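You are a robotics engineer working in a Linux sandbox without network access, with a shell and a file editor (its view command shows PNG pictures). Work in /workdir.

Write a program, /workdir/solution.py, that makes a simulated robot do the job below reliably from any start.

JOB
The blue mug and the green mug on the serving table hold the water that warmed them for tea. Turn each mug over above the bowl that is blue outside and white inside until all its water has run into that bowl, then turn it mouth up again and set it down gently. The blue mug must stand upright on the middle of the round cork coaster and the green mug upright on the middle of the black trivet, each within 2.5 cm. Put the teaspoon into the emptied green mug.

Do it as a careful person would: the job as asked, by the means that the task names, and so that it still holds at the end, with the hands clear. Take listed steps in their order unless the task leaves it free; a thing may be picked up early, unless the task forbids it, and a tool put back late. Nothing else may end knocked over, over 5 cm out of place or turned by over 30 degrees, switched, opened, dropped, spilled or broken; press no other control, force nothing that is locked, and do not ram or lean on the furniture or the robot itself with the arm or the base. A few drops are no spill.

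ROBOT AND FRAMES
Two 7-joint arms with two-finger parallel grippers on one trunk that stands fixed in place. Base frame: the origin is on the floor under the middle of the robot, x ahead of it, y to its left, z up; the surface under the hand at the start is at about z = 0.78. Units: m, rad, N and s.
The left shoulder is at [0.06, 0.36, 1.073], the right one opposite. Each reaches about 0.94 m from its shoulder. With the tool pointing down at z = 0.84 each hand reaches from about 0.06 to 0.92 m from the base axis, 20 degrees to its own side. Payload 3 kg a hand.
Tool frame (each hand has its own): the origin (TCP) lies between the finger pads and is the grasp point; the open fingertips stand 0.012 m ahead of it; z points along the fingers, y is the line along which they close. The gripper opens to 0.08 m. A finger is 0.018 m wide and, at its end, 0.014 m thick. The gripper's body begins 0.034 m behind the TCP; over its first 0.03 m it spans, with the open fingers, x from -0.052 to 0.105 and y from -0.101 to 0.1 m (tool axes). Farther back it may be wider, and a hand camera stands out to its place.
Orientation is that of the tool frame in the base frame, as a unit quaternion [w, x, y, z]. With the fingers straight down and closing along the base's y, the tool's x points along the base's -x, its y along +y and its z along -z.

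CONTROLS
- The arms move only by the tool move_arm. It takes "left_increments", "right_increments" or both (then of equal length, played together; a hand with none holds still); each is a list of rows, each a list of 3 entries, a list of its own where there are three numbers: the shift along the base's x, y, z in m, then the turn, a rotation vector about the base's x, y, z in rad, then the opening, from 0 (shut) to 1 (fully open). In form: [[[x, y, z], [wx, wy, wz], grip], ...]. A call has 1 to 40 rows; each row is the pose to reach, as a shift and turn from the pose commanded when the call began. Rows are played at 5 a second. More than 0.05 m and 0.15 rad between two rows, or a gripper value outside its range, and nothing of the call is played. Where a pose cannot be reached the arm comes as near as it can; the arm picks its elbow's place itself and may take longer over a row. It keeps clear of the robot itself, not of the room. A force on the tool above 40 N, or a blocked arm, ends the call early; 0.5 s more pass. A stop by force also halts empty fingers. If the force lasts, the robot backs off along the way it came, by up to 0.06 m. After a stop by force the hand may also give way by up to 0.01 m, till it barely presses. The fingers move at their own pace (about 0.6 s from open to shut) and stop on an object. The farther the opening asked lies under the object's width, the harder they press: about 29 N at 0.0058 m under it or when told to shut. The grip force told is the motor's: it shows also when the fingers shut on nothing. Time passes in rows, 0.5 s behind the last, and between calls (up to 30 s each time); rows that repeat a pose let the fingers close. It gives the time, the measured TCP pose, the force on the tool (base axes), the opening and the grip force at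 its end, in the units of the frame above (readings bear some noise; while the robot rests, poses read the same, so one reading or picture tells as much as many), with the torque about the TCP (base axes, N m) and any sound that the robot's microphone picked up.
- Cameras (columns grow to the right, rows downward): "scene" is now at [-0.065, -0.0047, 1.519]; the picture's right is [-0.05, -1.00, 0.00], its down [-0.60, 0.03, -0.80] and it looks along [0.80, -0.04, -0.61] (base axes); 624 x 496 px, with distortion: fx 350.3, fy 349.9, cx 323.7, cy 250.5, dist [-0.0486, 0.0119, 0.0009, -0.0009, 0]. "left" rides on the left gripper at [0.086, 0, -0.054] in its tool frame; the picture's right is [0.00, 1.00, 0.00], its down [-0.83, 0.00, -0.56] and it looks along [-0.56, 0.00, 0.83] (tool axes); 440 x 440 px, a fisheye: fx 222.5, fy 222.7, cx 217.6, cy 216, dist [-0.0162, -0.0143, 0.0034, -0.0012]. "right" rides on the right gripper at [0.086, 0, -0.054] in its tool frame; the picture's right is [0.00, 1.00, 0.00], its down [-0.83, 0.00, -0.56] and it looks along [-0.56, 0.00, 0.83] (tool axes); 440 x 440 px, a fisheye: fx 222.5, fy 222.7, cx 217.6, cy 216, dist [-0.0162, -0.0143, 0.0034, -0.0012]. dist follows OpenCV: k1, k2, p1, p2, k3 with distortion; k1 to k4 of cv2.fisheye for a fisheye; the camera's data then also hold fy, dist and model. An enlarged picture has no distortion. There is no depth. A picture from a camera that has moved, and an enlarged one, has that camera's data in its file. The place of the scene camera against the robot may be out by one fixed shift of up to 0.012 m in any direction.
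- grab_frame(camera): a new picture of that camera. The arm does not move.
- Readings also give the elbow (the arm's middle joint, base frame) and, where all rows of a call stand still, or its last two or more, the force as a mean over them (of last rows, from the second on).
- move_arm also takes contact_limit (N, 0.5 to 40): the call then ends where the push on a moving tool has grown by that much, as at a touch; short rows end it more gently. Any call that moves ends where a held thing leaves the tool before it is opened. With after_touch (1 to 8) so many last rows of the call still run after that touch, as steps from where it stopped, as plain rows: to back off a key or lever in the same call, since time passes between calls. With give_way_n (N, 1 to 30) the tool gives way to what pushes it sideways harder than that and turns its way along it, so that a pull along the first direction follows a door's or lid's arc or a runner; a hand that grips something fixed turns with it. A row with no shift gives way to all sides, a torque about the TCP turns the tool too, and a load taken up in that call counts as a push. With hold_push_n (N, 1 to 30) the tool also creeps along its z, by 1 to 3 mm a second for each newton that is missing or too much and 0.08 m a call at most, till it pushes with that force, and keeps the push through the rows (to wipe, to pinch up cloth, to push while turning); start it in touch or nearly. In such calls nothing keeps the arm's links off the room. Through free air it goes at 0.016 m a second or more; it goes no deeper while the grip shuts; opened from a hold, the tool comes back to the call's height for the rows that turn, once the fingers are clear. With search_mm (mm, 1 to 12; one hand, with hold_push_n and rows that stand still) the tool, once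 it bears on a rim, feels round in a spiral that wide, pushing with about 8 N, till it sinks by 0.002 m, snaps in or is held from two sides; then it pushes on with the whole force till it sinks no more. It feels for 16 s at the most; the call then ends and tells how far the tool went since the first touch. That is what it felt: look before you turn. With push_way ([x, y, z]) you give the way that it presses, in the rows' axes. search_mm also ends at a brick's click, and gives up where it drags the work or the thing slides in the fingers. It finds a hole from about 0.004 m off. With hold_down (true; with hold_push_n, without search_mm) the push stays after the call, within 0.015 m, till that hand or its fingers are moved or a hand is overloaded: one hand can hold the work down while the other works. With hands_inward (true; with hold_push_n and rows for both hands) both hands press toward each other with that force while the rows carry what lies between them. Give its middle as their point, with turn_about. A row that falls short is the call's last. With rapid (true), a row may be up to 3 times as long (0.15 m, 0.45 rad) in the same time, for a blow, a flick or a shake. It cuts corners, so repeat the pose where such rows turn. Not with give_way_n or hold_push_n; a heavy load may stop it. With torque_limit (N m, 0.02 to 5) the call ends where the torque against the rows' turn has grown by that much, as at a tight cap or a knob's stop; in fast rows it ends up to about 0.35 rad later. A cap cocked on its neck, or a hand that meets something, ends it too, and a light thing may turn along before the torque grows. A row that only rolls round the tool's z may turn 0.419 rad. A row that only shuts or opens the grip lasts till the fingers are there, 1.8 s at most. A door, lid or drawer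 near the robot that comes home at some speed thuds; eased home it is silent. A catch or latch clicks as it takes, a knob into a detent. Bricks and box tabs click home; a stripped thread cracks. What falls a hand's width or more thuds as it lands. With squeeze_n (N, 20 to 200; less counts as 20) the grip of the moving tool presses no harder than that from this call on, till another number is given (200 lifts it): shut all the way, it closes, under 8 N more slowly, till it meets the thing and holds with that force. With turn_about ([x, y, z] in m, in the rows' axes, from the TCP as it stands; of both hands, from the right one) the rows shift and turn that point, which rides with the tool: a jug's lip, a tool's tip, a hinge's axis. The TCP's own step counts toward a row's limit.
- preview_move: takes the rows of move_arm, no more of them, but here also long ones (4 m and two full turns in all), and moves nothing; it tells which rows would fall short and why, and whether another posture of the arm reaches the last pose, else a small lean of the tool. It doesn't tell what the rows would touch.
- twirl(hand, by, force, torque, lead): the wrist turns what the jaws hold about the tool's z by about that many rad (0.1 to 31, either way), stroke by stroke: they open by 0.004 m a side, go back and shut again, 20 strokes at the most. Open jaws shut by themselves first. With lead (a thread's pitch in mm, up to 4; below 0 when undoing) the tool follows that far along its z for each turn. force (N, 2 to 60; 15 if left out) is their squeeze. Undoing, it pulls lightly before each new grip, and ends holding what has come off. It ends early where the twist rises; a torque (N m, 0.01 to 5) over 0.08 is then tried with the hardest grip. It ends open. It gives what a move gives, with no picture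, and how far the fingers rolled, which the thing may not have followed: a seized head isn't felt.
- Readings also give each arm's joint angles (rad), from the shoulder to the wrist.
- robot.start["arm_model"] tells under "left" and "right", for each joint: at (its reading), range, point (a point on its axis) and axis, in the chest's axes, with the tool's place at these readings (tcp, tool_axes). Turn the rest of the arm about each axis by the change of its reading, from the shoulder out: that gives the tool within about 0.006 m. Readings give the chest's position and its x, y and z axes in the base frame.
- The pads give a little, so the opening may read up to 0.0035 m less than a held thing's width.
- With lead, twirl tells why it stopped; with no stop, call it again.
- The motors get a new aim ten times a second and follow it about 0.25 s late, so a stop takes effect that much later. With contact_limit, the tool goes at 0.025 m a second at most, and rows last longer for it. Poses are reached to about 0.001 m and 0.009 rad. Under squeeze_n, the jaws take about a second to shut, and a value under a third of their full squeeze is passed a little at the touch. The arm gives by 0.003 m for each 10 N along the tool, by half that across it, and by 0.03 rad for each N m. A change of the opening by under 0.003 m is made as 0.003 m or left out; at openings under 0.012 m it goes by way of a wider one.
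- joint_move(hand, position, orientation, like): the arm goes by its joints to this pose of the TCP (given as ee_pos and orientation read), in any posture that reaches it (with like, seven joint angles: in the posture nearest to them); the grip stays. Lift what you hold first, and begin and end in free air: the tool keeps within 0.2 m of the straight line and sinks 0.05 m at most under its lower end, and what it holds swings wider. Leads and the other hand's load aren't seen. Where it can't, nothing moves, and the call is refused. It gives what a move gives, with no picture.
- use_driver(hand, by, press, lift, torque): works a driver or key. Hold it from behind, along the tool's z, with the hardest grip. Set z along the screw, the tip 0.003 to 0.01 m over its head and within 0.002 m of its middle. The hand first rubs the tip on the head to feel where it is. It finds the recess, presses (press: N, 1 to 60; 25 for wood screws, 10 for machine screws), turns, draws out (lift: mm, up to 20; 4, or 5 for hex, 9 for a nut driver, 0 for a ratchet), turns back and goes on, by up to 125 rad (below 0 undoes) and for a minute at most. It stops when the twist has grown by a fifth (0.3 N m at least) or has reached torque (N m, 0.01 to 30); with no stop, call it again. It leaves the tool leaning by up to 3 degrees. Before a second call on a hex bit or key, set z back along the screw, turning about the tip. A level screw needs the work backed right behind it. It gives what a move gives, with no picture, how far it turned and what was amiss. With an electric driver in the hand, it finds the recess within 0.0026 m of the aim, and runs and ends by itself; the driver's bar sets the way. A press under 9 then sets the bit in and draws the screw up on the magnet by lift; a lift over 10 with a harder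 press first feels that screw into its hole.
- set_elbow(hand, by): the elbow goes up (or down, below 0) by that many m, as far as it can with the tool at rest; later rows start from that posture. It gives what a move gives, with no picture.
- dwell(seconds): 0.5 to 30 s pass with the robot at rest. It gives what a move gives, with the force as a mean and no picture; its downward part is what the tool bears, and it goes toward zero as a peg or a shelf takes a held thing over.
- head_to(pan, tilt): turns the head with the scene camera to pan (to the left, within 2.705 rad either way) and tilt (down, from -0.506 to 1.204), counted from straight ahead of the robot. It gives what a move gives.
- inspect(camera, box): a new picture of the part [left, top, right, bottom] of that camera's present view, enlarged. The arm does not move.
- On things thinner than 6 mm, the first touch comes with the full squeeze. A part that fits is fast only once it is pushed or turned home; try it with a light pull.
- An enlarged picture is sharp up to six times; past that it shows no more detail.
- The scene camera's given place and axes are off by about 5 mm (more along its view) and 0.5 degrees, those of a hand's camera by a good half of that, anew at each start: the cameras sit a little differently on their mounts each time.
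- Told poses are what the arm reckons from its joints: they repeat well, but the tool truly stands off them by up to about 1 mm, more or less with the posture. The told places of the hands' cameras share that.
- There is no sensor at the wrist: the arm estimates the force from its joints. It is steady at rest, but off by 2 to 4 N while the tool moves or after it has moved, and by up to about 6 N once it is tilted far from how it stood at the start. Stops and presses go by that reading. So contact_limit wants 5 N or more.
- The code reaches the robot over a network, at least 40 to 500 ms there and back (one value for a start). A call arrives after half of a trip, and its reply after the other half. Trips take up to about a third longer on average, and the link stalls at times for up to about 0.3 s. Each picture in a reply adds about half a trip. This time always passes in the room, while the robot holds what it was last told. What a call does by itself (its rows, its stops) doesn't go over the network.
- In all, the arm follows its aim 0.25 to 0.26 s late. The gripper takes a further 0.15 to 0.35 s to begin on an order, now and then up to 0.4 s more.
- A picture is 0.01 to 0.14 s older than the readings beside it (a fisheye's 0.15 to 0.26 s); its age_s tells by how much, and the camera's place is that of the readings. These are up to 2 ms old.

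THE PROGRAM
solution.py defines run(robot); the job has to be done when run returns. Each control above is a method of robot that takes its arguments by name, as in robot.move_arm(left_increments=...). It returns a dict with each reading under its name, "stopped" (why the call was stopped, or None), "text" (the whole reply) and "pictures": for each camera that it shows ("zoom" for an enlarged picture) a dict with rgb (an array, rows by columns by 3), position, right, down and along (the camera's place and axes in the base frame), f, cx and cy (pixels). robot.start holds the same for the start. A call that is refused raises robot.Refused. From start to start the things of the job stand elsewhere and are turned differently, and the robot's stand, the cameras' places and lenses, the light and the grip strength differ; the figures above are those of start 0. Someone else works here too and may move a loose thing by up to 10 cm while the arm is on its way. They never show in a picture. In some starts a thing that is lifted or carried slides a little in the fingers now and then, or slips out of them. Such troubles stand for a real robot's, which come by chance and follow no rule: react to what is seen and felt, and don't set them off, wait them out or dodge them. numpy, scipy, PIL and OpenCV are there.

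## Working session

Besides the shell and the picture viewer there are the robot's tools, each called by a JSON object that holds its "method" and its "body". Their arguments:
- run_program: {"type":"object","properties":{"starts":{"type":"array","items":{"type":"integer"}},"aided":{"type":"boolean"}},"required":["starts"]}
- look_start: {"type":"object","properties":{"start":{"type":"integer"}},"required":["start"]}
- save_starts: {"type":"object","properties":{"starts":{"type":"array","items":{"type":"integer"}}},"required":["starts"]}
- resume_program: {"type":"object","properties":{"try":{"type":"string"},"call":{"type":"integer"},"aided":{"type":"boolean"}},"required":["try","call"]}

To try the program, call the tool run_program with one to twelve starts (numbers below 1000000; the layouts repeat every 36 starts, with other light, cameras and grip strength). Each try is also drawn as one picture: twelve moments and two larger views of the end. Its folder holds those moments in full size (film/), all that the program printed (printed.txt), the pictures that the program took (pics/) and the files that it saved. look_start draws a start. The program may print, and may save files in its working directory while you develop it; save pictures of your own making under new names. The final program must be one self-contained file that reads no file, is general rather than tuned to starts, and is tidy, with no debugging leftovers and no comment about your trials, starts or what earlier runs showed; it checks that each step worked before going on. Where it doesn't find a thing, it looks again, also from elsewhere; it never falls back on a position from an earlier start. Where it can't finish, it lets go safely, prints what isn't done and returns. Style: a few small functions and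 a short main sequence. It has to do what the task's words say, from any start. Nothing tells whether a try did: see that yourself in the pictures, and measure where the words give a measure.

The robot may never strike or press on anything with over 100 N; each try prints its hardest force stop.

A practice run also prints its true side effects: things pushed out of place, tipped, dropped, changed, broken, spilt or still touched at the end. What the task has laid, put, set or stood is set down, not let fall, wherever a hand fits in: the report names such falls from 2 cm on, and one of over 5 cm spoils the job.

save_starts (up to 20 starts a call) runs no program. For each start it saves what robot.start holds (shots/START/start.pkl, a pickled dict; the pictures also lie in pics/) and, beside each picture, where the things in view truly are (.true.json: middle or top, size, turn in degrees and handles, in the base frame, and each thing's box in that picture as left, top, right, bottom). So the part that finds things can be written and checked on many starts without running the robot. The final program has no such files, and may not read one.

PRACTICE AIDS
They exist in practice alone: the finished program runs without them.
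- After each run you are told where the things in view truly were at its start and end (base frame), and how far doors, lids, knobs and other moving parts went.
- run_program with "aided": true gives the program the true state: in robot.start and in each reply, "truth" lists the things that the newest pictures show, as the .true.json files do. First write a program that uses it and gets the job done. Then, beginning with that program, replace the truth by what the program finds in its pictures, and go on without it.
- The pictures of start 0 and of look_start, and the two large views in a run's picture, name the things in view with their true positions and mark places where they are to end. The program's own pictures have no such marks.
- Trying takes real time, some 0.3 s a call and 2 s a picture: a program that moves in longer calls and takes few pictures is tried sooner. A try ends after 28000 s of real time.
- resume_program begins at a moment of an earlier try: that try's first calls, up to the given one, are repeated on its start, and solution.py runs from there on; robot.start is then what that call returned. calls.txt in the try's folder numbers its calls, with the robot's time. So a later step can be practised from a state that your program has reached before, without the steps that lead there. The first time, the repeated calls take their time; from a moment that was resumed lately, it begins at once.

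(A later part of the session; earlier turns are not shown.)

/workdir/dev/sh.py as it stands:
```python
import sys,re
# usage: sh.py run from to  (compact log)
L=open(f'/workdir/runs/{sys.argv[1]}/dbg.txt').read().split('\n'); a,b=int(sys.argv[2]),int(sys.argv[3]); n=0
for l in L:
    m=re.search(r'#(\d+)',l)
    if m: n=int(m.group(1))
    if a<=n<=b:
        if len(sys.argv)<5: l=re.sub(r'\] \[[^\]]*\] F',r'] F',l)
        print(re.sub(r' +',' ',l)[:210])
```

```bash
cd /workdir; python3 dev/sh.py 033_start14 48 85 | grep -v "find" | cut -c1-170; echo; python3 dev/sh.py 033_start23 10 26 | cut -c1-170; echo; grep -B6 -A8 REFUSED runs/033_start11/dbg.txt | cut -c1-200; grep "held .* mug" runs/033_start2/dbg.txt | cut -c1-150
```

```text
 look green mug off 13.7 heading -0.3
 #49 152s move_ r 10 [ 0.566 -0.195 0.841] F [ 0. 1.7 -0.3] op 0.044 0.1 
 look green mug off 1.0 heading -0.6
 #51 156s move_ r 11 [ 0.599 -0.196 0.819] F [-0.3 2.1 0.5] op 0.044 0.1 
 #52 158s move_ r 4 [ 0.599 -0.196 0.819] F [-0.7 2. 0.7] op 0.0139 23.9 
 #53 161s move_ r 12 [ 0.6 -0.196 0.928] F [ 0.9 0.1 -3.1] op 0.0136 23.6 
 #54 held green mug tcp [-65.5 -0. 38.5] dip 34.3 tilt 0 h -1 err [68. 0.1 66.4] yaw 0.0 tilt 107 z [0.802, 0.94]
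PRINT Trying to empty the green mug and stand it on the trivet: the mug does not show in the hand.
 #55 164s move_ r 6 [ 0.601 -0.194 0.878] F [0.5 0.4 1.8] op 0.0141 23.9 STOP stopped in row 6 (right hand): the force on the tool passed its limit at 40 N (the readings 
 #56 held green mug tcp [-67.928 -1.233 46.359] dip 26.7 tilt 7 h -0 err [27.6 16.9 34. ] yaw 129.0 tilt 89 z [0.777, 0.897]
 #57 167s move_ r 7 [ 0.601 -0.193 0.877] F [1.2 0.3 0.2] op 0.0143 24.1 STOP stopped in row 5 (right hand): the force on the tool passed its limit at 40 N (the readings 
 #58 169s move_ r 34 [ 0.601 -0.193 0.877] F [ 1.8 0.9 -0.1] op 0.0143 23.6 STOP stopped in row 3 (right hand): the force on the tool changed by as much as was asked; the
 #59 171s move_ r 4 [ 0.601 -0.193 0.877] F [ 1.3 1.4 -0.7] op 0.0282 0.2 
 #60 173s move_ r 7 [ 0.55 -0.193 0.907] F [ 2. 0.6 -0.8] op 0.0282 0.1 
 #61 176s move_ r 8 [ 0.549 -0.193 1.08 ] F [ 0.6 2.3 -0.8] op 0.0442 0.0 
 #62 179s joint r 0 [ 0.601 -0.599 1.08 ] F [ 0.1 2. -0.6] op 0.0442 0.1 
 #68 195s joint l 0 [0.6 0.22 1.08] F [1.3 4.4 0.2] op 0.044 0.1 
 #70 198s joint l 0 [0.599 0.6 1.08 ] F [0.7 1.9 0.5] op 0.044 0.1 
 #71 203s joint r 0 [ 0.601 -0.219 1.08 ] F [ 1.4 0.2 -1.8] op 0.0442 0.0 
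 #73 206s joint r 0 [ 0.601 -0.6 1.08 ] F [ 1.1 1.2 -1.1] op 0.0442 0.1 
SURVEY unseen ['coaster', 'green mug', 'teaspoon'] ['blue mug 22', 'green mug 187']
PRINT Trying to empty the green mug and stand it on the trivet: the green mug is nowhere to be seen.
 #79 224s joint l 0 [0.6 0.219 1.081] F [1.9 2.6 0.8] op 0.044 0.0 
 #81 228s joint l 0 [0.6 0.601 1.08 ] F [0.3 3.6 1. ] op 0.044 0.1 
 #82 234s joint r 0 [ 0.6 -0.22 1.08] F [ 2.2 0.2 -1.3] op 0.0442 0.0 
 #84 237s joint r 0 [ 0.6 -0.6 1.08] F [1. 1.2 0.4] op 0.0442 0.0 
SURVEY unseen ['coaster', 'green mug', 'teaspoon'] ['blue mug 22', 'green mug 187']
PRINT Trying to empty the green mug and stand it on the trivet: the green mug is nowhere to be seen.

 #10 find blue mug 0.90 [0.897 0.394 0.78 ] h 0 err [ 2.7 -0.7 -47. ] yaw 180.0 tilt 0 z [0.78, 0.875]
 look blue mug off 0.6 heading -0.0
 #11 36s move_ l 10 [0.8 0.394 0.843] F [-1.8 -2.4 -0.3] op 0.044 0.1 
 #12 find blue mug 0.96 [0.896 0.393 0.78 ] h 0 err [ 2. -1.9 -47. ] yaw 180.0 tilt 0 z [0.78, 0.875]
 look blue mug off 1.4 heading -0.5
 #13 39s move_ l 11 [0.831 0.394 0.818] F [-2.2 -3.2 -0.1] op 0.044 0.0 
 #14 41s move_ l 4 [0.83 0.394 0.818] F [-1. -2.2 -0.7] op 0.0139 28.5 
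 #15 44s move_ l 12 [0.83 0.393 0.928] F [-2.7 -1.9 -4.2] op 0.0139 28.6 
 #16 held blue mug tcp [-64.474 0.434 37.242] dip 35.6 tilt 1 h -0 err [ 0.4 -0.3 0.1] yaw 179.0 tilt 1 z [0.888, 0.986]
 #17 48s move_ l 16 [0.845 0.15 0.924] F [-1.2 -2.6 -0.2] op 0.0 20.4 STOP stopped in row 13 (left hand): the held thing left the tool; the commanded pose is now the meas
PRINT Trying to empty the blue mug and stand it on the coaster: the blue mug has slipped out of the fingers.
 #18 50s move_ l 4 [0.845 0.15 0.924] F [-1.7 -2.6 -0.6] op 0.014 0.2 
 #19 52s move_ l 7 [0.797 0.146 0.959] F [-0.8 -2.1 -0.8] op 0.014 0.0 
 #20 54s move_ l 8 [0.699 0.146 1.08 ] F [-2.4 -1.1 -0.4] op 0.044 0.1 
 #21 56s joint l 0 [0.599 0.6 1.08 ] F [-2.9 -1.3 -0.3] op 0.044 0.1 
 #26 find coaster 0.92 [0.648 0.285 0.78 ] h 0 err [-1.5 -2.9 -3. ] yaw -166.0 tilt 0 z [0.78, 0.786]
 #26 find coaster 0.37 [0.649 0.286 0.78 ] h 0 err [-1.2 -2.5 -3. ] yaw -166.0 tilt 0 z [0.78, 0.786]
 #26 find trivet 0.91 [ 0.688 -0.411 0.78 ] h 0 err [-4.3 -4.8 -9. ] yaw 158.0 tilt 0 z [0.78, 0.798]
 #26 find bowl 0.61 [0.916 0.064 0.78 ] h 0 err [ 0.4 -2.7 -34. ] yaw -109.0 tilt 0 z [0.78, 0.848]
 #26 find bowl 0.84 [0.917 0.063 0.78 ] h 0 err [ 0.7 -3.7 -34. ] yaw -109.0 tilt 0 z [0.78, 0.848]
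 #26 find green mug 0.95 [ 0.764 -0.227 0.78 ] h 0 err [ -0.4 -5.8 -47. ] yaw 180.0 tilt 0 z [0.78, 0.875]
 #26 find green mug 0.96 [ 0.764 -0.227 0.78 ] h 0 err [ -0.4 -5.8 -47. ] yaw 180.0 tilt 0 z [0.78, 0.875]
 #26 find teaspoon 0.59 [0.588 0.094 0.78 ] h -96 err [-138. 219. -7.] yaw 173.0 tilt 0 z [0.78, 0.794]
 #26 find teaspoon 0.97 [ 0.722 -0.13 0.78 ] h 176 err [-4. -5. -7.] yaw 173.0 tilt 0 z [0.78, 0.794]
 #26 find teaspoon 0.97 [ 0.722 -0.13 0.78 ] h 176 err [-4. -5. -7.] yaw 173.0 tilt 0 z [0.78, 0.794]

  look green mug off 17.7 heading -21.2
   #94 242s move_ r 13 [ 0.639 -0.426  1.034] [-1.02  0.46  0.84  1.77  0.28  1.35 -2.07] F [ 2.1  1.2 -0.8] op 0.0068 26.2  
   #95 248s move_ r 23 [ 0.639 -0.427  0.914] [-0.95  0.63  0.76  1.85  0.21  1.13 -2.13] F [ 0.9  0.6 -0.4] op 0.0068 26.0  
   #96 249s move_ r 4 [ 0.639 -0.427  0.914] [-0.95  0.63  0.76  1.85  0.21  1.13 -2.13] F [ 1.   0.7 -0.2] op 0.0209 0.1  
   #97 251s move_ r 7 [ 0.647 -0.465  0.961] [-0.98  0.6   0.75  1.74  0.2   1.28 -2.13] F [ 0.5  1.1 -1. ] op 0.0209 0.1  
   #98 253s move_ r 6 [ 0.647 -0.465  1.08 ] [-1.01  0.47  0.8   1.61  0.27  1.5  -2.06] F [ 0.9  0.3 -1.7] op 0.0437 0.1  
   REFUSED joint_move it found no way there; nothing moved
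PRINT Trying to put the teaspoon into the green mug: it found no way there; nothing moved.
   #100 258s joint r 0 [ 0.6  -0.6   1.08] [-1.79  0.41  1.17  2.1  -2.02 -0.29 -1.81] F [ 2.1  0.8 -0.6] op 0.0437 0.1  
 #105 find trivet 0.33 [ 0.632 -0.419  0.78 ] h 0 err [-11.2  10.   -9. ] yaw 175.0 tilt 0 z [0.78, 0.798]
 #105 find trivet 0.70 [ 0.629 -0.417  0.78 ] h 0 err [-13.8  12.5  -9. ] yaw 175.0 tilt 0 z [0.78, 0.798]
 #105 find bowl 0.98 [0.741 0.211 0.78 ] h 0 err [ -9.4   5.8 -34. ] yaw -23.0 tilt 0 z [0.78, 0.848]
 #105 find bowl 0.98 [0.741 0.211 0.78 ] h 0 err [ -9.5   5.8 -34. ] yaw -23.0 tilt 0 z [0.78, 0.848]
 #105 find blue mug 0.91 [0.728 0.404 0.786] h 0 err [ -8.6   4.2 -47. ] yaw -177.0 tilt 0 z [0.786, 0.881]
 #105 find green mug 0.91 [ 0.631 -0.415  0.798] h 0 err [-10.8  11.  -47. ] yaw 159.0 tilt 0 z [0.798, 0.893]
 #16 held blue mug tcp [-64.634  -0.046  38.585] dip 33.1 tilt 0 h -1 err [ 1.2  1.3 -0.2] yaw 179.0 tilt 0 z [0.889, 0.985]
 #19 held blue mug tcp [-64.038   0.034  39.23 ] dip 32.7 tilt 19 h 0 err [ 0.7  1.3 -1.6] yaw 179.0 tilt 19 z [0.883, 1.002]
 #24 held blue mug tcp [-64.946   0.154  39.163] dip 31.0 tilt 2 h 15 err [ 1.3  1.4 -1.3] yaw -165.0 tilt 2 z [0.882, 0.981]
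 #26 held blue mug tcp [-65.769   0.251  40.133] dip 31.6 tilt 1 h -3 err [ 2.   1.3 -0.3] yaw 177.0 tilt 0 z [0.896, 0.991]
 #28 held blue mug tcp [-64.409   0.176  38.734] dip 30.8 tilt 1 h -2 err [1.3 0.5 0.3] yaw 178.0 tilt 1 z [0.816, 0.912]
 #48 held green mug tcp [-62.773  -0.576  72.137] dip 26.0 tilt 17 h -1 err [-1.5  0.3 -3.7] yaw 179.0 tilt 15 z [0.83, 0.952]
 #50 held green mug tcp [-62.84   -0.336  71.798] dip 25.2 tilt 1 h -0 err [-1.5 -0.7  1.1] yaw 180.0 tilt 1 z [0.806, 0.904]
 #70 held green mug tcp [-70.333   0.111  34.336] dip 13.1 tilt 30 h -1 err [-0.8 -0.1 -9.3] yaw 179.0 tilt 29 z [0.844, 0.984]
 #72 held green mug tcp [-70.122   0.46   35.389] dip 13.0 tilt 6 h -1 err [ 0.8 -0.9 -0.6] yaw 179.0 tilt 5 z [0.808, 0.914]
 #92 held green mug tcp [-67.064  -0.647  39.852] dip 42.9 tilt 0 h -2 err [ 1.4  0.2 -1.2] yaw 178.0 tilt 0 z [0.889, 0.984]
 #97 held green mug tcp [-67.262  -0.026  40.156] dip 42.9 tilt 18 h -13 err [ 1.5 -1.3 -0.1] yaw 167.0 tilt 18 z [0.883, 1.001]
 #102 held green mug tcp [-67.21   -0.044  40.128] dip 42.9 tilt 0 h -30 err [ 2.  -1.4 -1.2] yaw 150.0 tilt 0 z [0.886, 0.981]
 #106 held green mug tcp [-68.063   0.127  41.383] dip 38.5 tilt 4 h -21 err [ 1.9 -1.6 -2.7] yaw 159.0 tilt 6 z [0.885, 0.991]
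 #108 held green mug tcp [-66.728  -0.109  40.102] dip 37.1 tilt 2 h -20 err [ 1.2 -1.4 -0.8] yaw 160.0 tilt 2 z [0.827, 0.926]
```

```bash
cd /workdir/dev; cat simall.txt | tail -80; ls; wc -l p*.py
```

```text
bak
build.sh
c1.py
c2.py
c3.py
c4.py
c5.py
c6.py
c7.py
c8.py
c9.py
ck.py
ck2.py
ck3.py
cork.pkl
d1.py
dbg.py
e1.py
e2.py
e3.py
e4.py
e5.py
e6.py
ed.py
ev.py
ex1.py
ex2.py
ex3.py
ex4.py
ex5.py
ex6.py
ex6r.py
exb.sh
finds.pkl
ft.py
held.pkl
hn.py
hr.sh
ht.py
ht2.py
hv.png
hv.py
hv2.py
k1.py
k2.py
k3.py
k4.py
k5.py
kin.py
layouts.pkl
lib0.py
m0.png
m1.png
m2.png
m3.png
mkfind.py
mkset.py
mont.py
mp.py
mv.py
o1
o2
p1_geo.py
p2_vision.py
p3_arm.py
p4_job.py
p4_old.py
padref.npy
pic.py
r2.py
rect.py
s2.py
s3.py
s4.py
sc.py
sh.py
sim.py
simall.sh
simall.txt
st.py
sv.py
sx.py
t
t1.py
t2.py
t5.py
truth.py
v.png
vis.py
vm.py
vt.py
wr.py
wr2.py
  178 p1_geo.py
  204 p2_vision.py
  236 p3_arm.py
  475 p4_job.py
  287 p4_old.py
    7 pic.py
 1387 total
```

```bash
cd /workdir/dev; cat p1_geo.py p2_vision.py
```

```text
"""Empty both mugs into the slop bowl, stand them on their mats, put the teaspoon into the green one.

The head camera finds the things and a hand's camera measures each again before it is touched.
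Mugs are held by the handle. Every motion is first tried on a model of the arm, to keep the
joints off their limits and the hand off the crockery. Poses are 4 x 4 matrices in the base frame.
"""
from collections import Counter, namedtuple
from contextlib import suppress
from functools import partial

import cv2
import numpy as np
from numpy.linalg import inv, norm
from scipy.optimize import least_squares
from scipy.spatial.transform import Rotation

TABLE = 0.78
TABLE_MIDDLE, TABLE_REACH = (0.73, -0.04), (0.25, 0.68)  # the part of it that the hands can reach
CLEAR = TABLE + 0.105  # whatever is carried stays above this, and so above the crockery
HIGH = TABLE + 0.3  # the arms change their posture at this height
OPEN = 0.55
TRIES = 8
STRAIGHT_ELBOW = 0.5
POSTURES = ((-2, 1), (0.2, 1.3), (-1, 2), (1.5, 2.5), (-2.7, 2.7), (-0.4, 2), (-3.4, 1.9))
SWIVEL = (-1.5, 1.5)
RANDOM = np.random.default_rng(0)
PARKED = (-1.76, 0.39, 1.14, 2.08, -2.06, -0.3, -1.75)

# A round thing: its top edge, the shade inside that edge, its outer wall's colour and from how far aside that shows.
Round = namedtuple("Round", "radius height shade wall aside")
ROUND = {
    "coaster": Round(0.05, 0.006, "cork", None, None),
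    "trivet": Round(0.09, 0.018, "iron", None, None),
    "bowl": Round(0.074, 0.068, "white", "blue", 0.35),
    "blue mug": Round(0.0395, 0.095, "white", "blue", 0.07),
    "green mug": Round(0.0395, 0.095, "white", "green", 0.07),
}
THINGS = (*ROUND, "teaspoon")
MATS = {"blue mug": "coaster", "green mug": "trivet"}
# A mug's frame stands on the middle of its foot, with x pointing away from the handle.
MUG_RADIUS, MUG_HEIGHT, MUG_FLOOR = 0.039, 0.095, 0.009
HANDLE = np.array([[-0.063, 0, 0.077], [-0.070, 0, 0.068], [-0.072, 0, 0.057], [-0.069, 0, 0.043]])
LOW_HOLD, HIGH_HOLD = (-0.0655, 0, 0.0385), (-0.0705, 0, 0.057)  # where the pads bear fully on the handle's outer bar
LOW_HOLD_DIP = 0.75  # a steeper hand would meet the handle with its palm
BAR_SLANT = 0.2
# The spoon's frame lies on the table under its middle, with x pointing to its scoop.
SPOON_TIP = np.array([0.07, 0, 0.01])
# Balls (x, y, z, radius) in the tool frame that cover the gripper's body, its camera and the wrist.
CAMERA = np.array([0.086, 0, -0.054])
HAND = np.array(
    [[0, y, z, 0.028] for y in (-0.08, -0.04, 0, 0.04, 0.08) for z in (-0.056, -0.09)]
    + [[-0.04, 0, -0.058, 0.022], [0.09, 0, -0.062, 0.022], [0.055, 0, -0.08, 0.012]]
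    + [[0, y, -0.125, 0.03] for y in (-0.06, 0.06)]
    + [[0, 0, z, 0.05] for z in (-0.13, -0.19, -0.25)])


class Trouble(Exception):
    """A step did not work."""


class Stuck(Trouble):
    """A step cannot be begun as things stand."""


class OutOfReach(Stuck):
    """None of the paths tried suits the arm."""


# ---------------------------------------------------------------- geometry

def vector(x, y, z):
    return np.stack(np.broadcast_arrays(x, y, z), -1).astype(float)


def frame(at=(0, 0, 0), turn=(0, 0, 0)):
    """Poses from places and rotation vectors, in any batch shape."""
    at, turn = np.broadcast_arrays(np.array(at, float), np.array(turn, float))
    poses = np.zeros(at.shape[:-1] + (4, 4))
    poses[..., :3, :3] = Rotation.from_rotvec(turn.reshape(-1, 3).copy()).as_matrix().reshape(at.shape + (3,))
    poses[..., :3, 3], poses[..., 3, 3] = at, 1
    return poses


def upright(at, heading=0):
    return frame(at, vector(0, 0, heading))


def aim(at, heading, dip, roll=0):
    """The tool pointing along a heading, dipped below level; its camera is on top unless rolled."""
    return upright(at, heading) @ frame(turn=vector(0, np.pi / 2 + dip, 0)) @ upright((0, 0, 0), np.pi + roll)


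def place(poses):
    return poses[..., :3, 3]


def heading(pose):
    return np.arctan2(pose[1, 0], pose[0, 0])


def tilt(poses):
    return np.arccos(np.clip(poses[..., 2, 2], -1, 1))


def carry(poses, points):
    """Points given in the poses' own frames, in the outer frame."""
    return np.asarray(points) @ np.swapaxes(poses[..., :3, :3], -1, -2) + poses[..., None, :3, 3]


def raised(poses, by):
    return frame(vector(0, 0, by)) @ poses


def difference(start, end):
    """The shift and the rotation vector that lead from one pose to another."""
    turn = end[..., :3, :3] @ np.swapaxes(start[..., :3, :3], -1, -2)
    return place(end) - place(start), Rotation.from_matrix(turn.reshape(-1, 3, 3)).as_rotvec().reshape(turn.shape[:-1])


def blend(start, end, part):
    shift, turn = difference(start, end)
    poses = frame(turn=turn * part) @ start
    poses[..., :3, 3] = place(start) + shift * part
    return poses


def strides(start, end, length, angle):
    """How many steps of at most that length and angle lead from one pose to another."""
    shift, turn = difference(start, end)
    return np.maximum(norm(shift, axis=-1) / length, norm(turn, axis=-1) / angle)


def paced(path, speed):
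    """Poses along a path, one for each row of a move, that start and end softly."""
    marks = np.cumsum(np.r_[0, strides(path[:-1], path[1:], 0.03 * speed, 0.12 * speed) + 1e-6])
    rows = np.arange(1, int(marks[-1]) + 4)
    done = np.cumsum(np.minimum(np.minimum(rows, rows[::-1]), 3))
    at = np.interp(done / done[-1] * marks[-1], marks, np.arange(len(path)))
    leg = np.minimum(at.astype(int), len(path) - 2)
    return blend(path[leg], path[leg + 1], (at - leg)[:, None])


def overhead(poses):
    """The poses taken up high, and back from the tall things at the table's far side."""
    return frame(vector(np.minimum(0.7 - place(poses)[..., 0], 0), 0, HIGH - place(poses)[..., 2])) @ poses


def join(*poses):
    """Paths from their poses in turn, in any batch shape."""
    return np.stack(np.broadcast_arrays(*poses), -3)


def chain(*paths):
    """Paths one after the other, in any batch shape."""
    return join(*(pose for path in paths for pose in np.moveaxis(path, -3, 0)))


def circle(radius, z=0, count=48):
    angle = np.linspace(0, 2 * np.pi, count, endpoint=False)
    return vector(radius * np.cos(angle), radius * np.sin(angle), z)


def apart(one, other):
    """The level distance between two poses."""
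    return norm((place(one) - place(other))[..., :2], axis=-1)


def spread(count, *ranges):
    """Rows of values scattered over the given ranges."""
    return RANDOM.uniform(*np.transpose(ranges), (count, len(ranges)))


MUG_OUTLINE = np.r_[circle(MUG_RADIUS + 0.002), circle(MUG_RADIUS + 0.002, MUG_HEIGHT)]
SPOON_OUTLINE = circle(1, 0.007, 16) * (0.055, 0.02, 1) + (0.02, 0, 0)
FINGER_OUTLINE = vector([[-11], [11]], (0, 17, 45, 0), (13, 13, -35, -35)).reshape(-1, 3) / 1000
PAD_OUTLINE = vector(5, (40.3, 50.7, 51.1, 41, 34.7, 35.5), (12.4, 12.5, -1.9, -11.8, -11.6, 1)) / 1000


# ---------------------------------------------------------------- seeing

def ramp(values, low, high):
    return np.clip((values - low) / (high - low), 0, 1)


class View:
    """A picture, as maps of shades that are measured against the table's wood."""

    def __init__(self, picture, off=0):
        self.camera = picture
        self.eye = np.array(picture["position"]) + off
        logs = np.log(cv2.GaussianBlur(picture["rgb"].astype(np.float32), (0, 0), 0.6) + 6)
        colour = np.dstack([logs[..., 2] - logs[..., 0], logs[..., 1] - logs[..., 0], logs.mean(2)])
        self.maps = {"colour": colour}
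        colour -= self.wood()
        cold, leafy, light = np.moveaxis(colour, 2, 0)
        blue, green = ramp(cold, 0.8, 1.1), ramp(leafy - 0.45 * cold, 0.1, 0.35)
        white = ramp(cold, 0.1, 0.35) * (1 - blue) * (1 - green) * np.interp(light, (-0.9, -0.3, 0.7), (0, 0.8, 2))
        coloured = blue + green > 0.3
        self.maps.update(blue=blue, green=green, white=white,
                         cork=np.where(coloured | (cold > 0.5), np.nan, (light - cold) / 0.25),
                         iron=np.where(coloured | (cold > 0.3) & (light > 0), np.nan, (cold - light) / 0.6))

    def wood(self):
        """The colour of the bare table: the warmest that covers much of it. A gripper's body fills the picture's foot."""
        rays = spread(3000, (0.58, 0.95), (-0.55, 0.4), (TABLE, TABLE)) - self.eye
        table = self.sample("colour", self.eye + rays[rays @ self.camera["down"] < 0.8 * rays @ self.camera["along"]])
        warm = table[(table[:, 0] < -0.4) & (table[:, 1] < -0.1)]
        if len(warm) < 20:
            raise Trouble("the table is not in view")
        return np.median(warm[warm[:, 0] < np.quantile(warm[:, 0], 0.1) + 0.2], 0)

    def pixels(self, points):
        cam = self.camera
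        x, y, z = ((points - self.eye) @ np.array(cam[axis]) for axis in ("right", "down", "along"))
        k = cam.get("dist", np.zeros(5))
        if cam.get("model") == "fisheye":
            off = np.hypot(x, y) + 1e-9
            t = np.arctan2(off, z)
            gain = np.where(t < 1.1, t * (1 + k[0] * t**2 + k[1] * t**4 + k[2] * t**6 + k[3] * t**8), 9) / off
            x, y = x * gain, y * gain
        else:
            x, y = x / np.maximum(z, 1e-3), y / np.maximum(z, 1e-3)
            r = x * x + y * y
            gain = 1 + k[0] * r + k[1] * r**2 + k[4] * r**3
            x, y = (x * gain + 2 * k[2] * x * y + k[3] * (r + 2 * x * x),
                    y * gain + 2 * k[3] * x * y + k[2] * (r + 2 * y * y))
        return np.stack([cam["cx"] + cam["f"] * x, cam["cy"] + cam.get("fy", cam["f"]) * y], -1)

    def sample(self, shade, points):
        """The shade where these points appear; NaN where they are out of sight."""
        image = self.maps[shade]
        at = self.pixels(points).astype(np.float32).reshape(-1, points.shape[-2], 2)
        values = cv2.remap(image, at, None, cv2.INTER_LINEAR, borderValue=(np.nan,) * 3)
        return values.reshape(points.shape[:-1] + image.shape[2:])

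    def hide(self, points):
        """Blank the part of the picture that a body with these corners covers."""
        mask = np.zeros(self.maps["white"].shape, np.uint8)
        cv2.fillConvexPoly(mask, cv2.convexHull(self.pixels(points).astype(np.int32)), 1)
        for image in self.maps.values():
            image[mask > 0] = np.nan


def find_mount_error(view, tool):
    """How far a hand's camera sits off its told place, in the tool frame, from where the open black pads show."""
    edge = np.concatenate(np.linspace(PAD_OUTLINE, np.roll(PAD_OUTLINE, 1, 0), 5))
    rings = [edge + part * (edge - edge.mean(0)) for part in (-0.07, 0.07)]
    pads, error = np.array([np.r_[ring, ring * (1, -1, 1)] for ring in rings]), np.zeros(3)
    for reach in (0.009, 0.003, 0.001):
        errors = error + spread(4000, *[(-reach, reach)] * 3)
        inside, outside = view.sample("colour", carry(tool, pads[:, None] - errors[:, None]))[..., 2]
        error = errors[np.clip(outside - inside, -0.4, 0.4).mean(1).argmax()]
    return error


def level_grid(middle, reach, step, z):
    """A grid of points on a level, reaching that far in x and y from the middle."""
    x, y = (np.arange(-r, r, step) + m for m, r in zip(middle, np.broadcast_to(reach, 2)))
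    return vector(x[:, None], y, z)


def spot_round(view, thing, middle, reach, level, step=0.002):
    """The score and place of the best match for a round thing's top edge within reach."""
    pad = round((thing.radius + 0.012) / step)
    grid = level_grid(middle, np.add(reach, pad * step), step, level + thing.height)
    rows, columns = np.subtract(grid.shape[:2], 2 * pad)
    spokes = circle(1, count=32)

    def around(image, radius):
        offsets = np.round(spokes[:, :2] * (thing.radius + radius) / step).astype(int) + pad
        return np.array([image[i:i + rows, j:j + columns] for i, j in offsets])

    shade = view.sample(thing.shade, grid)
    contrast = np.maximum(around(shade, -0.005), around(shade, -0.002)) - around(shade, 0.005)
    score = np.nan_to_num(np.clip(contrast, -1, 1) - 0.25).mean(0) / 0.75
    if thing.wall:
        to_eye = (view.eye - grid[pad:-pad, pad:-pad]) * (1, 1, 0)
        wall = np.nan_to_num(around(view.sample(thing.wall, grid), 0.005)) * (np.einsum("ka,ija->kij", spokes, to_eye) > 0)
        score *= np.where(norm(to_eye, axis=-1) < thing.aside, 1, ramp(wall.mean(0), 0.03, 0.15))
    i, j = np.unravel_index(score.argmax(), score.shape)
    return score[i, j], grid[i + pad, j + pad]


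def fit_edge(view, thing, top, limits, tolerance):
    """Fit a thing's top edge to the picture; top gives its pose for offsets within these limits, in m.

    Gives the fitted pose and the share of the circle along which the edge shows within the tolerance.
    """
    spokes, offsets = circle(1, count=72), np.zeros(len(limits))

    def misses(offsets, rays):
        pose = top(*offsets)
        hits = view.eye + rays * ((place(pose) - view.eye) @ pose[:3, 2] / (rays @ pose[:3, 2]))[:, None]
        return np.r_[0.05 * offsets, norm(hits - place(pose), axis=1) - thing.radius]

    for window in (0.012, 0.007, 0.005):
        points = carry(top(*offsets), spokes[:, None] * (thing.radius + np.linspace(-window, window, 41))[:, None])
        profile = view.sample(thing.shade, points) - (view.sample(thing.wall, points) if thing.wall else 0)
        drop = np.nan_to_num(profile[:, :-12] - profile[:, 12:])
        found = drop.max(1) > 0.3
        if found.sum() < 10:
            return top(*offsets), 0.0
        weight = np.maximum(drop - 0.7 * drop.max(1, keepdims=True), 0)[found, :, None]
        rays = (weight * points[found, 6:-6]).sum(1) / weight.sum(1) - view.eye
        fit = least_squares(misses, offsets, bounds=(-limits, limits), loss="cauchy", f_scale=tolerance / 2, args=(rays,))
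        offsets = fit.x
    return top(*offsets), np.sum(np.exp(-(fit.fun[len(limits):] / tolerance) ** 2)) / len(spokes)


def find_round(view, thing, middle, reach, level):
    """The score and the pose of a round thing that stands on a level."""
    score, at = spot_round(view, thing, middle, reach, level)
    sunk = 0 if thing.wall else thing.height / 4  # a mat's near side looks like its top, so its edge shows lower there
    across = np.cross(at - view.eye, (0, 0, 1))
    slant = across / norm(across) * sunk / thing.radius
    top, share = fit_edge(view, thing, lambda x, y: frame(at + (x, y, -sunk), slant), np.full(2, 0.02), 0.004)
    return min(score, share), upright((*place(top)[:2], level))


def find_handle(view, thing, mug):
    """The mug's pose with its heading, from where the handle stands out of its outline."""
    headings = np.radians(np.arange(-180, 180, 1.5))
    poses = upright(place(mug), headings)
    left, middle, right = (view.sample(thing.wall, carry(poses, HANDLE + (0, y, 0))) for y in (-0.011, 0, 0.011))
    score = np.nan_to_num(middle - np.maximum(left, right)).clip(0).mean(1)
    if score.max() < 0.15:
        raise Trouble("the mug's handle does not show")
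    ways = np.exp(1j * headings)
    weight = np.maximum(score - score.max() / 2, 0) * (np.abs(ways - ways[score.argmax()]) < 0.4)
    return upright(place(mug), np.angle(weight @ ways))


def find_held_mug(view, thing, tool, taken):
    """The mug's pose in the tool frame, from its rim: since it was taken it may have slid, and swung about the fingers."""

    def rim(slide, swing, x=0, y=0, z=0, sag=0):
        top = frame((x - BAR_SLANT * (slide + z), y, MUG_HEIGHT - slide - z))
        return tool @ frame(turn=(0, -swing - sag / 0.05, 0)) @ taken @ top

    fits = [fit_edge(view, thing, partial(rim, slide, swing), np.array((0.004, 0.003, 0.02, 0.01)), 0.002)
            for slide in (0, 0.016, 0.032) for swing in (-0.2, 0, 0.2, 0.45, 0.7, 0.95)]
    top, share = max(fits, key=lambda fit: fit[1] - strides(fit[0], rim(0, 0), 0.3, 3))
    if share < 0.4:
        raise Trouble("the mug does not show in the hand")
    return inv(tool) @ top @ frame((0, 0, -MUG_HEIGHT))


def find_spoon(view, middle, reach, step=0.002):
    """The score and pose of the best match for a spoon's outline, glinting or unlike the bare wood around it."""
    pad = round(0.085 / step)
    grid = level_grid(middle, np.add(reach, pad * step), step, TABLE + 0.006)
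    colour, near = view.sample("colour", grid), np.ones((3, 3), np.uint8)
    seen = cv2.erode(np.isfinite(colour[..., 0]).astype(np.uint8), near)
    levels = np.clip(np.nan_to_num(colour) * 80 + 128, 0, 255).astype(np.uint8)
    odd, sharp = (ramp(np.hypot(change[..., 0] / 24, change[..., 2] / 64), 0.28, 0.85) * seen for change in (
        cv2.absdiff(levels, cv2.medianBlur(levels, 2 * round(0.03 / step) + 1)),
        cv2.morphologyEx(levels, cv2.MORPH_GRADIENT, near)))
    metal = np.maximum(odd, sharp)
    foreign = np.where(seen, np.max([sharp, odd / 2, ramp(colour[..., 0], 0.25, 0.5)], 0), 0.5)
    window = level_grid((step / 2,) * 2, pad * step + step / 2 - 1e-6, step, 0)

    def mean_over(image, part):
        return cv2.filter2D(image.astype(np.float32), -1, (part / part.sum()).astype(np.float32))[pad:-pad, pad:-pad]

    best = (-1, None)
    for way in np.radians(np.arange(0, 360, 4)):
        x, y, _ = np.moveaxis(carry(upright((0, 0, 0), -way), window), -1, 0)
        scoop = np.hypot((x - 0.047) / 0.023, y / 0.0145)
        stem = np.maximum(np.abs(x + 0.023) - 0.044, np.abs(y))
        body = np.minimum(mean_over(metal, 1.0 * (scoop < 1)), mean_over(metal, ramp(stem, 0.004, 0.002)))
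        score = body - mean_over(foreign, 1.0 * ((scoop > 1.35) & (stem > 0.009) & ((scoop < 1.9) | (stem < 0.017))))
        i, j = np.unravel_index(score.argmax(), score.shape)
        if score[i, j] > best[0]:
            best = (score[i, j], upright((*grid[i + pad, j + pad, :2], TABLE), way))
    return best


def share_changed(before, after, points):
    """The share of these points that look different in two views."""
    return np.mean(norm(after.sample("colour", points) - before.sample("colour", points), axis=-1) > 0.2)
```

```bash
cd /workdir/dev; cat p3_arm.py
```

```text
# ---------------------------------------------------------------- the arms

def from_axes(at, axes):
    pose = frame(at)
    pose[:3, :3] = np.transpose(axes)
    return pose


def clearance(centres, radii, crockery):
    """The least gap between balls and upright cylinders (x, y, radius, top)."""
    x, y, z = np.moveaxis(centres[..., None], -2, 0)
    out, up = np.hypot(x - crockery[:, 0], y - crockery[:, 1]) - crockery[:, 2], z - crockery[:, 3]
    gaps = np.where((out > 0) & (up > 0), np.hypot(out, up), np.maximum(out, up))
    return (gaps.min(-1) - radii).min(-1)


class Model:
    """An arm's joints, for trying out whole batches of paths before one of them is driven."""

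    def __init__(self, start, side):
        told = start["arm_model"][side]
        chest = from_axes(start["chest position"], start["chest axes"])
        self.zero, self.tool = np.array(told["at"]), chest @ from_axes(told["tcp"], told["tool_axes"])
        self.points, self.axes = carry(chest, told["point"]), np.array(told["axis"]) @ chest[:3, :3].T
        self.shoulder = self.points[0]
        self.low, self.high = np.transpose(told["range"])
        self.low[3] = STRAIGHT_ELBOW
        self.twists = np.zeros((7, 4, 4))
        self.twists[:, :3, :3] = np.cross(np.eye(3), self.axes[:, None])
        self.twists[:, :3, 3] = np.cross(self.points, self.axes)

    def forward(self, joints):
        """The tool's pose, a point and the axis of each joint, and how each joint moves the tool."""
        links = [np.broadcast_to(np.eye(4), (len(joints), 4, 4))]
        for twist, angle in zip(self.twists, (joints - self.zero).T[..., None, None]):
            links.append(links[-1] @ (np.eye(4) + np.sin(angle) * twist + (1 - np.cos(angle)) * (twist @ twist)))
        turns = np.stack(links[1:], 1)
        points = np.einsum("njab,jb->nja", turns[..., :3, :3], self.points) + place(turns)
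        axes = np.einsum("njab,jb->nja", turns[..., :3, :3], self.axes)
        tool = links[-1] @ self.tool
        return tool, points, axes, np.concatenate([np.cross(axes, place(tool)[:, None] - points), 0.3 * axes], 2)

    def toward(self, joints, goals):
        """One least-motion step of the joints toward the goals."""
        tool, _, _, rates = self.forward(joints)
        shift, turn = difference(tool, goals)
        errors = np.concatenate([shift, 0.3 * turn], 1)[..., None]
        step = (rates @ np.linalg.solve(np.swapaxes(rates, 1, 2) @ rates + 1e-4 * np.eye(6), errors))[..., 0]
        return joints + step / np.maximum(1, np.abs(step).max(1, keepdims=True) / 0.5)

    def reach(self, joints, goals):
        """Postures near these that reach the goals, as far as there are any."""
        for _ in range(20):
            joints = np.clip(self.toward(joints, goals), self.low + 0.2, self.high - 0.2)
        return self.toward(joints, goals)

    def swivel(self, joints, goals, by):
        """The postures with the elbow swung on by a little, the tool staying at the goals."""
        rates = self.forward(joints)[3]
        slack = np.stack([(-1) ** i * np.linalg.det(np.delete(rates, i, 1)) for i in range(7)], 1)
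        return self.toward(joints + slack * (by / (norm(slack, axis=1) + 1e-12))[:, None], goals)

    def room(self, joints, goals, crockery):
        """How far postures are from trouble: in rad from a joint's limit, in dm from a thing."""
        tool, points, axes, rates = self.forward(joints)
        shift, turn = difference(tool, goals)
        agility = np.abs(np.linalg.eigvalsh(np.swapaxes(rates, 1, 2) @ rates)[:, 0]) ** 0.5
        elbow, wrist = points[:, 3], points[:, 5]
        arm = np.stack([wrist + 0.06 * axes[:, 5], wrist - 0.06 * axes[:, 5], 0.6 * wrist + 0.4 * elbow], 1)
        return np.min([np.minimum(joints - self.low, self.high - joints).min(1),
                       5 * agility - 0.08,
                       1 - 200 * norm(shift, axis=1) - 50 * norm(turn, axis=1),
                       10 * clearance(carry(goals, HAND[:, :3]), HAND[:, 3], crockery) + 0.1,
                       10 * clearance(arm, 0.065, crockery),
                       5 * (elbow[:, 1] * np.sign(self.shoulder[1]) - 0.18)], 0)

    def follow(self, joints, paths, swivels, crockery):
        """The least room along each path; the elbow swivels where a path repeats a pose.

        Where there is no room, the value lies the farther below zero the sooner the path fails.
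        """
        joints = np.array(np.broadcast_to(joints, (len(paths), 7)))
        room = self.room(joints, paths[:, 0], crockery)
        for leg in range(1, paths.shape[1]):
            alive = room > 0
            room[~alive] -= 0.1
            if not alive.any():
                continue
            start, end = paths[alive, leg - 1], paths[alive, leg]
            pause = np.array_equal(start, end)
            count = 6 if pause else int(strides(start, end, 0.04, 0.15).max()) + 1
            for part in np.linspace(0, 1, count + 1)[1:]:
                goals, before = blend(start, end, part), joints[alive]
                after = self.swivel(before, goals, swivels[alive] / count) if pause else self.toward(before, goals)
                joints[alive] = after = self.toward(after, goals)
                whirl = np.abs(after - before).max(1)
                room[alive] = np.min([room[alive], self.room(after, goals, crockery), 0.65 - whirl], 0)
        return room


def search(rate, ranges):
    """Ever finer random search for values with ample room and little cost; it starts over while room is scant.

    rate takes a row of trial values for each range, and gives their rooms and costs.
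    """
    (low, high), count = np.transpose(ranges), 40 * len(ranges)
    best, most = None, 0.08
    for _ in range(3):
        values = spread(6 * count, *ranges)
        for scatter in (0.15, 0.1, 0.07, 0.05, 0.03, 0.02, 0):
            room, cost = rate(values.T)
            order = np.argsort(np.where(room > 0, cost - 0.3 * np.log(np.clip(room, 1e-6, 0.35)), 9 - room))
            leaders = values[order[:count // 10]]
            offspring = RANDOM.normal(RANDOM.choice(leaders, count), scatter * (high - low))
            values = np.r_[leaders, np.clip(offspring, low, high)]
        if room[order[0]] > most:
            best, most = leaders[0], room[order[0]]
        if most > 0.15:
            break
    if best is None:
        raise OutOfReach("the arm has no room for that")
    return best


class Arm:
    """An arm of the robot with its latest readings."""

    def __init__(self, robot, side):
        self.robot, self.side, self.model = robot, side, Model(robot.start, side)
        self.outward = np.sign(self.model.shoulder[1])
        self.reading, self.grip = robot.start, OPEN
        self.load = None
        self.mount_error = find_mount_error(View(robot.start["pictures"][side]), self.pose)

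    def read(self, name):
        return np.array(self.reading[f"{self.side}_{name}"])

    @property
    def pose(self):
        return frame(self.read("ee_pos"), Rotation.from_quat(np.roll(self.read("orientation"), -1)).as_rotvec())

    def bearing(self, pose):
        """The heading from the shoulder to a pose."""
        way = place(pose) - self.model.shoulder
        return np.arctan2(way[..., 1], way[..., 0])

    def view(self):
        """What the hand's camera sees, less the fingers."""
        view = View(self.robot.grab_frame(camera=self.side)["pictures"][self.side], self.pose[:3, :3] @ self.mount_error)
        for side in (-1, 1):
            view.hide(carry(self.pose, (FINGER_OUTLINE + (0, self.read("opening") / 2, 0)) * (1, side, 1)))
        return view

    def choose(self, options, ranges, crockery):
        """The values for which options gives the best path from here; the elbow is set for it."""
        joints = self.read("joint angles")[None]
        here = self.model.forward(joints)[0]

        def rate(values):
            paths, cost = options(*values[1:])
            room = self.model.follow(joints, chain(here, here, paths), values[0], crockery)
            return room, cost + 0.05 * np.abs(values[0])

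        swivel, *values = search(rate, (SWIVEL, *ranges))
        hops = round(abs(swivel) / 0.3)
        for _ in range(hops):
            joints = self.model.swivel(joints, here, swivel / hops)
            self.swing(here[0], joints[0])
        return values

    def enter(self, options, ranges, crockery):
        """Like choose, but in any posture: the arm takes it high up and goes to the start of the path."""

        def rate(values):
            paths, cost = options(*values[8:])
            above = overhead(paths[:, :1])
            room = self.model.follow(self.model.reach(values[:7].T, above[:, 0]), chain(above, paths), values[7], crockery)
            return room, cost + 0.05 * np.abs(values[7])

        values = search(rate, (*POSTURES, SWIVEL, *ranges))
        start = options(*values[8:])[0][:1]
        self.rise()
        self.swing(overhead(start)[0], self.model.reach(values[None, :7], overhead(start))[0])
        self.move(start)
        return values[8:]

    def proceed(self, options, ranges, crockery):
        """Go to the start of the best path: in the present posture if that has room, else in another."""
        try:
            values = self.choose(options, ranges, crockery)
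        except OutOfReach:
            return self.enter(options, ranges, crockery)
        self.move(options(*values)[0][:1])
        return values

    def rise(self):
        if place(self.pose)[2] < HIGH - 0.02:
            self.move([overhead(self.pose)], strict=False)

    def swing(self, pose, posture):
        """Go to a pose by the joints."""
        orientation = np.roll(Rotation.from_matrix(pose[:3, :3]).as_quat(), 1)
        self.reading = self.robot.joint_move(hand=self.side, position=place(pose).tolist(),
                                             orientation=orientation.tolist(), like=list(map(float, posture)))

    def park(self):
        pose = aim((0.6, 0.6 * self.outward, HIGH), 0, 0.6)
        if apart(self.pose, pose) > 0.02:
            self.rise()
            self.swing(pose, PARKED)

    def play(self, shifts, turns, **options):
        rows = [[shift.tolist(), turn.tolist(), self.grip] for shift, turn in zip(shifts, turns)]
        self.reading = self.robot.move_arm(**{f"{self.side}_increments": rows}, **options)

    def fingers(self, grip):
        self.grip = grip
        self.play(np.zeros((4, 3)), np.zeros((4, 3)))

    def move(self, path, speed=1.0, touch=None, strict=True):
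        """Drive through the poses of a path. With touch (N), tell whether a touch ended it."""
        poses = paced(np.concatenate([[self.pose], path]), speed)
        for batch in np.array_split(poses, (len(poses) + 39) // 40):
            self.play(*difference(self.pose, batch), **({"contact_limit": touch} if touch else {}))
            if self.load and self.read("opening") < 0.002:
                name, self.load = self.load.name, None
                raise Trouble(f"the {name} has slipped out of the fingers")
            if self.reading["stopped"]:
                if touch or not strict:
                    return True
                raise Trouble(f"the {self.side} arm was stopped: {self.reading['stopped']}")
            if strict and strides(self.pose, batch[-1], 0.012, 0.08) > 1:
                raise Trouble(f"the {self.side} arm falls short")
        return False
```

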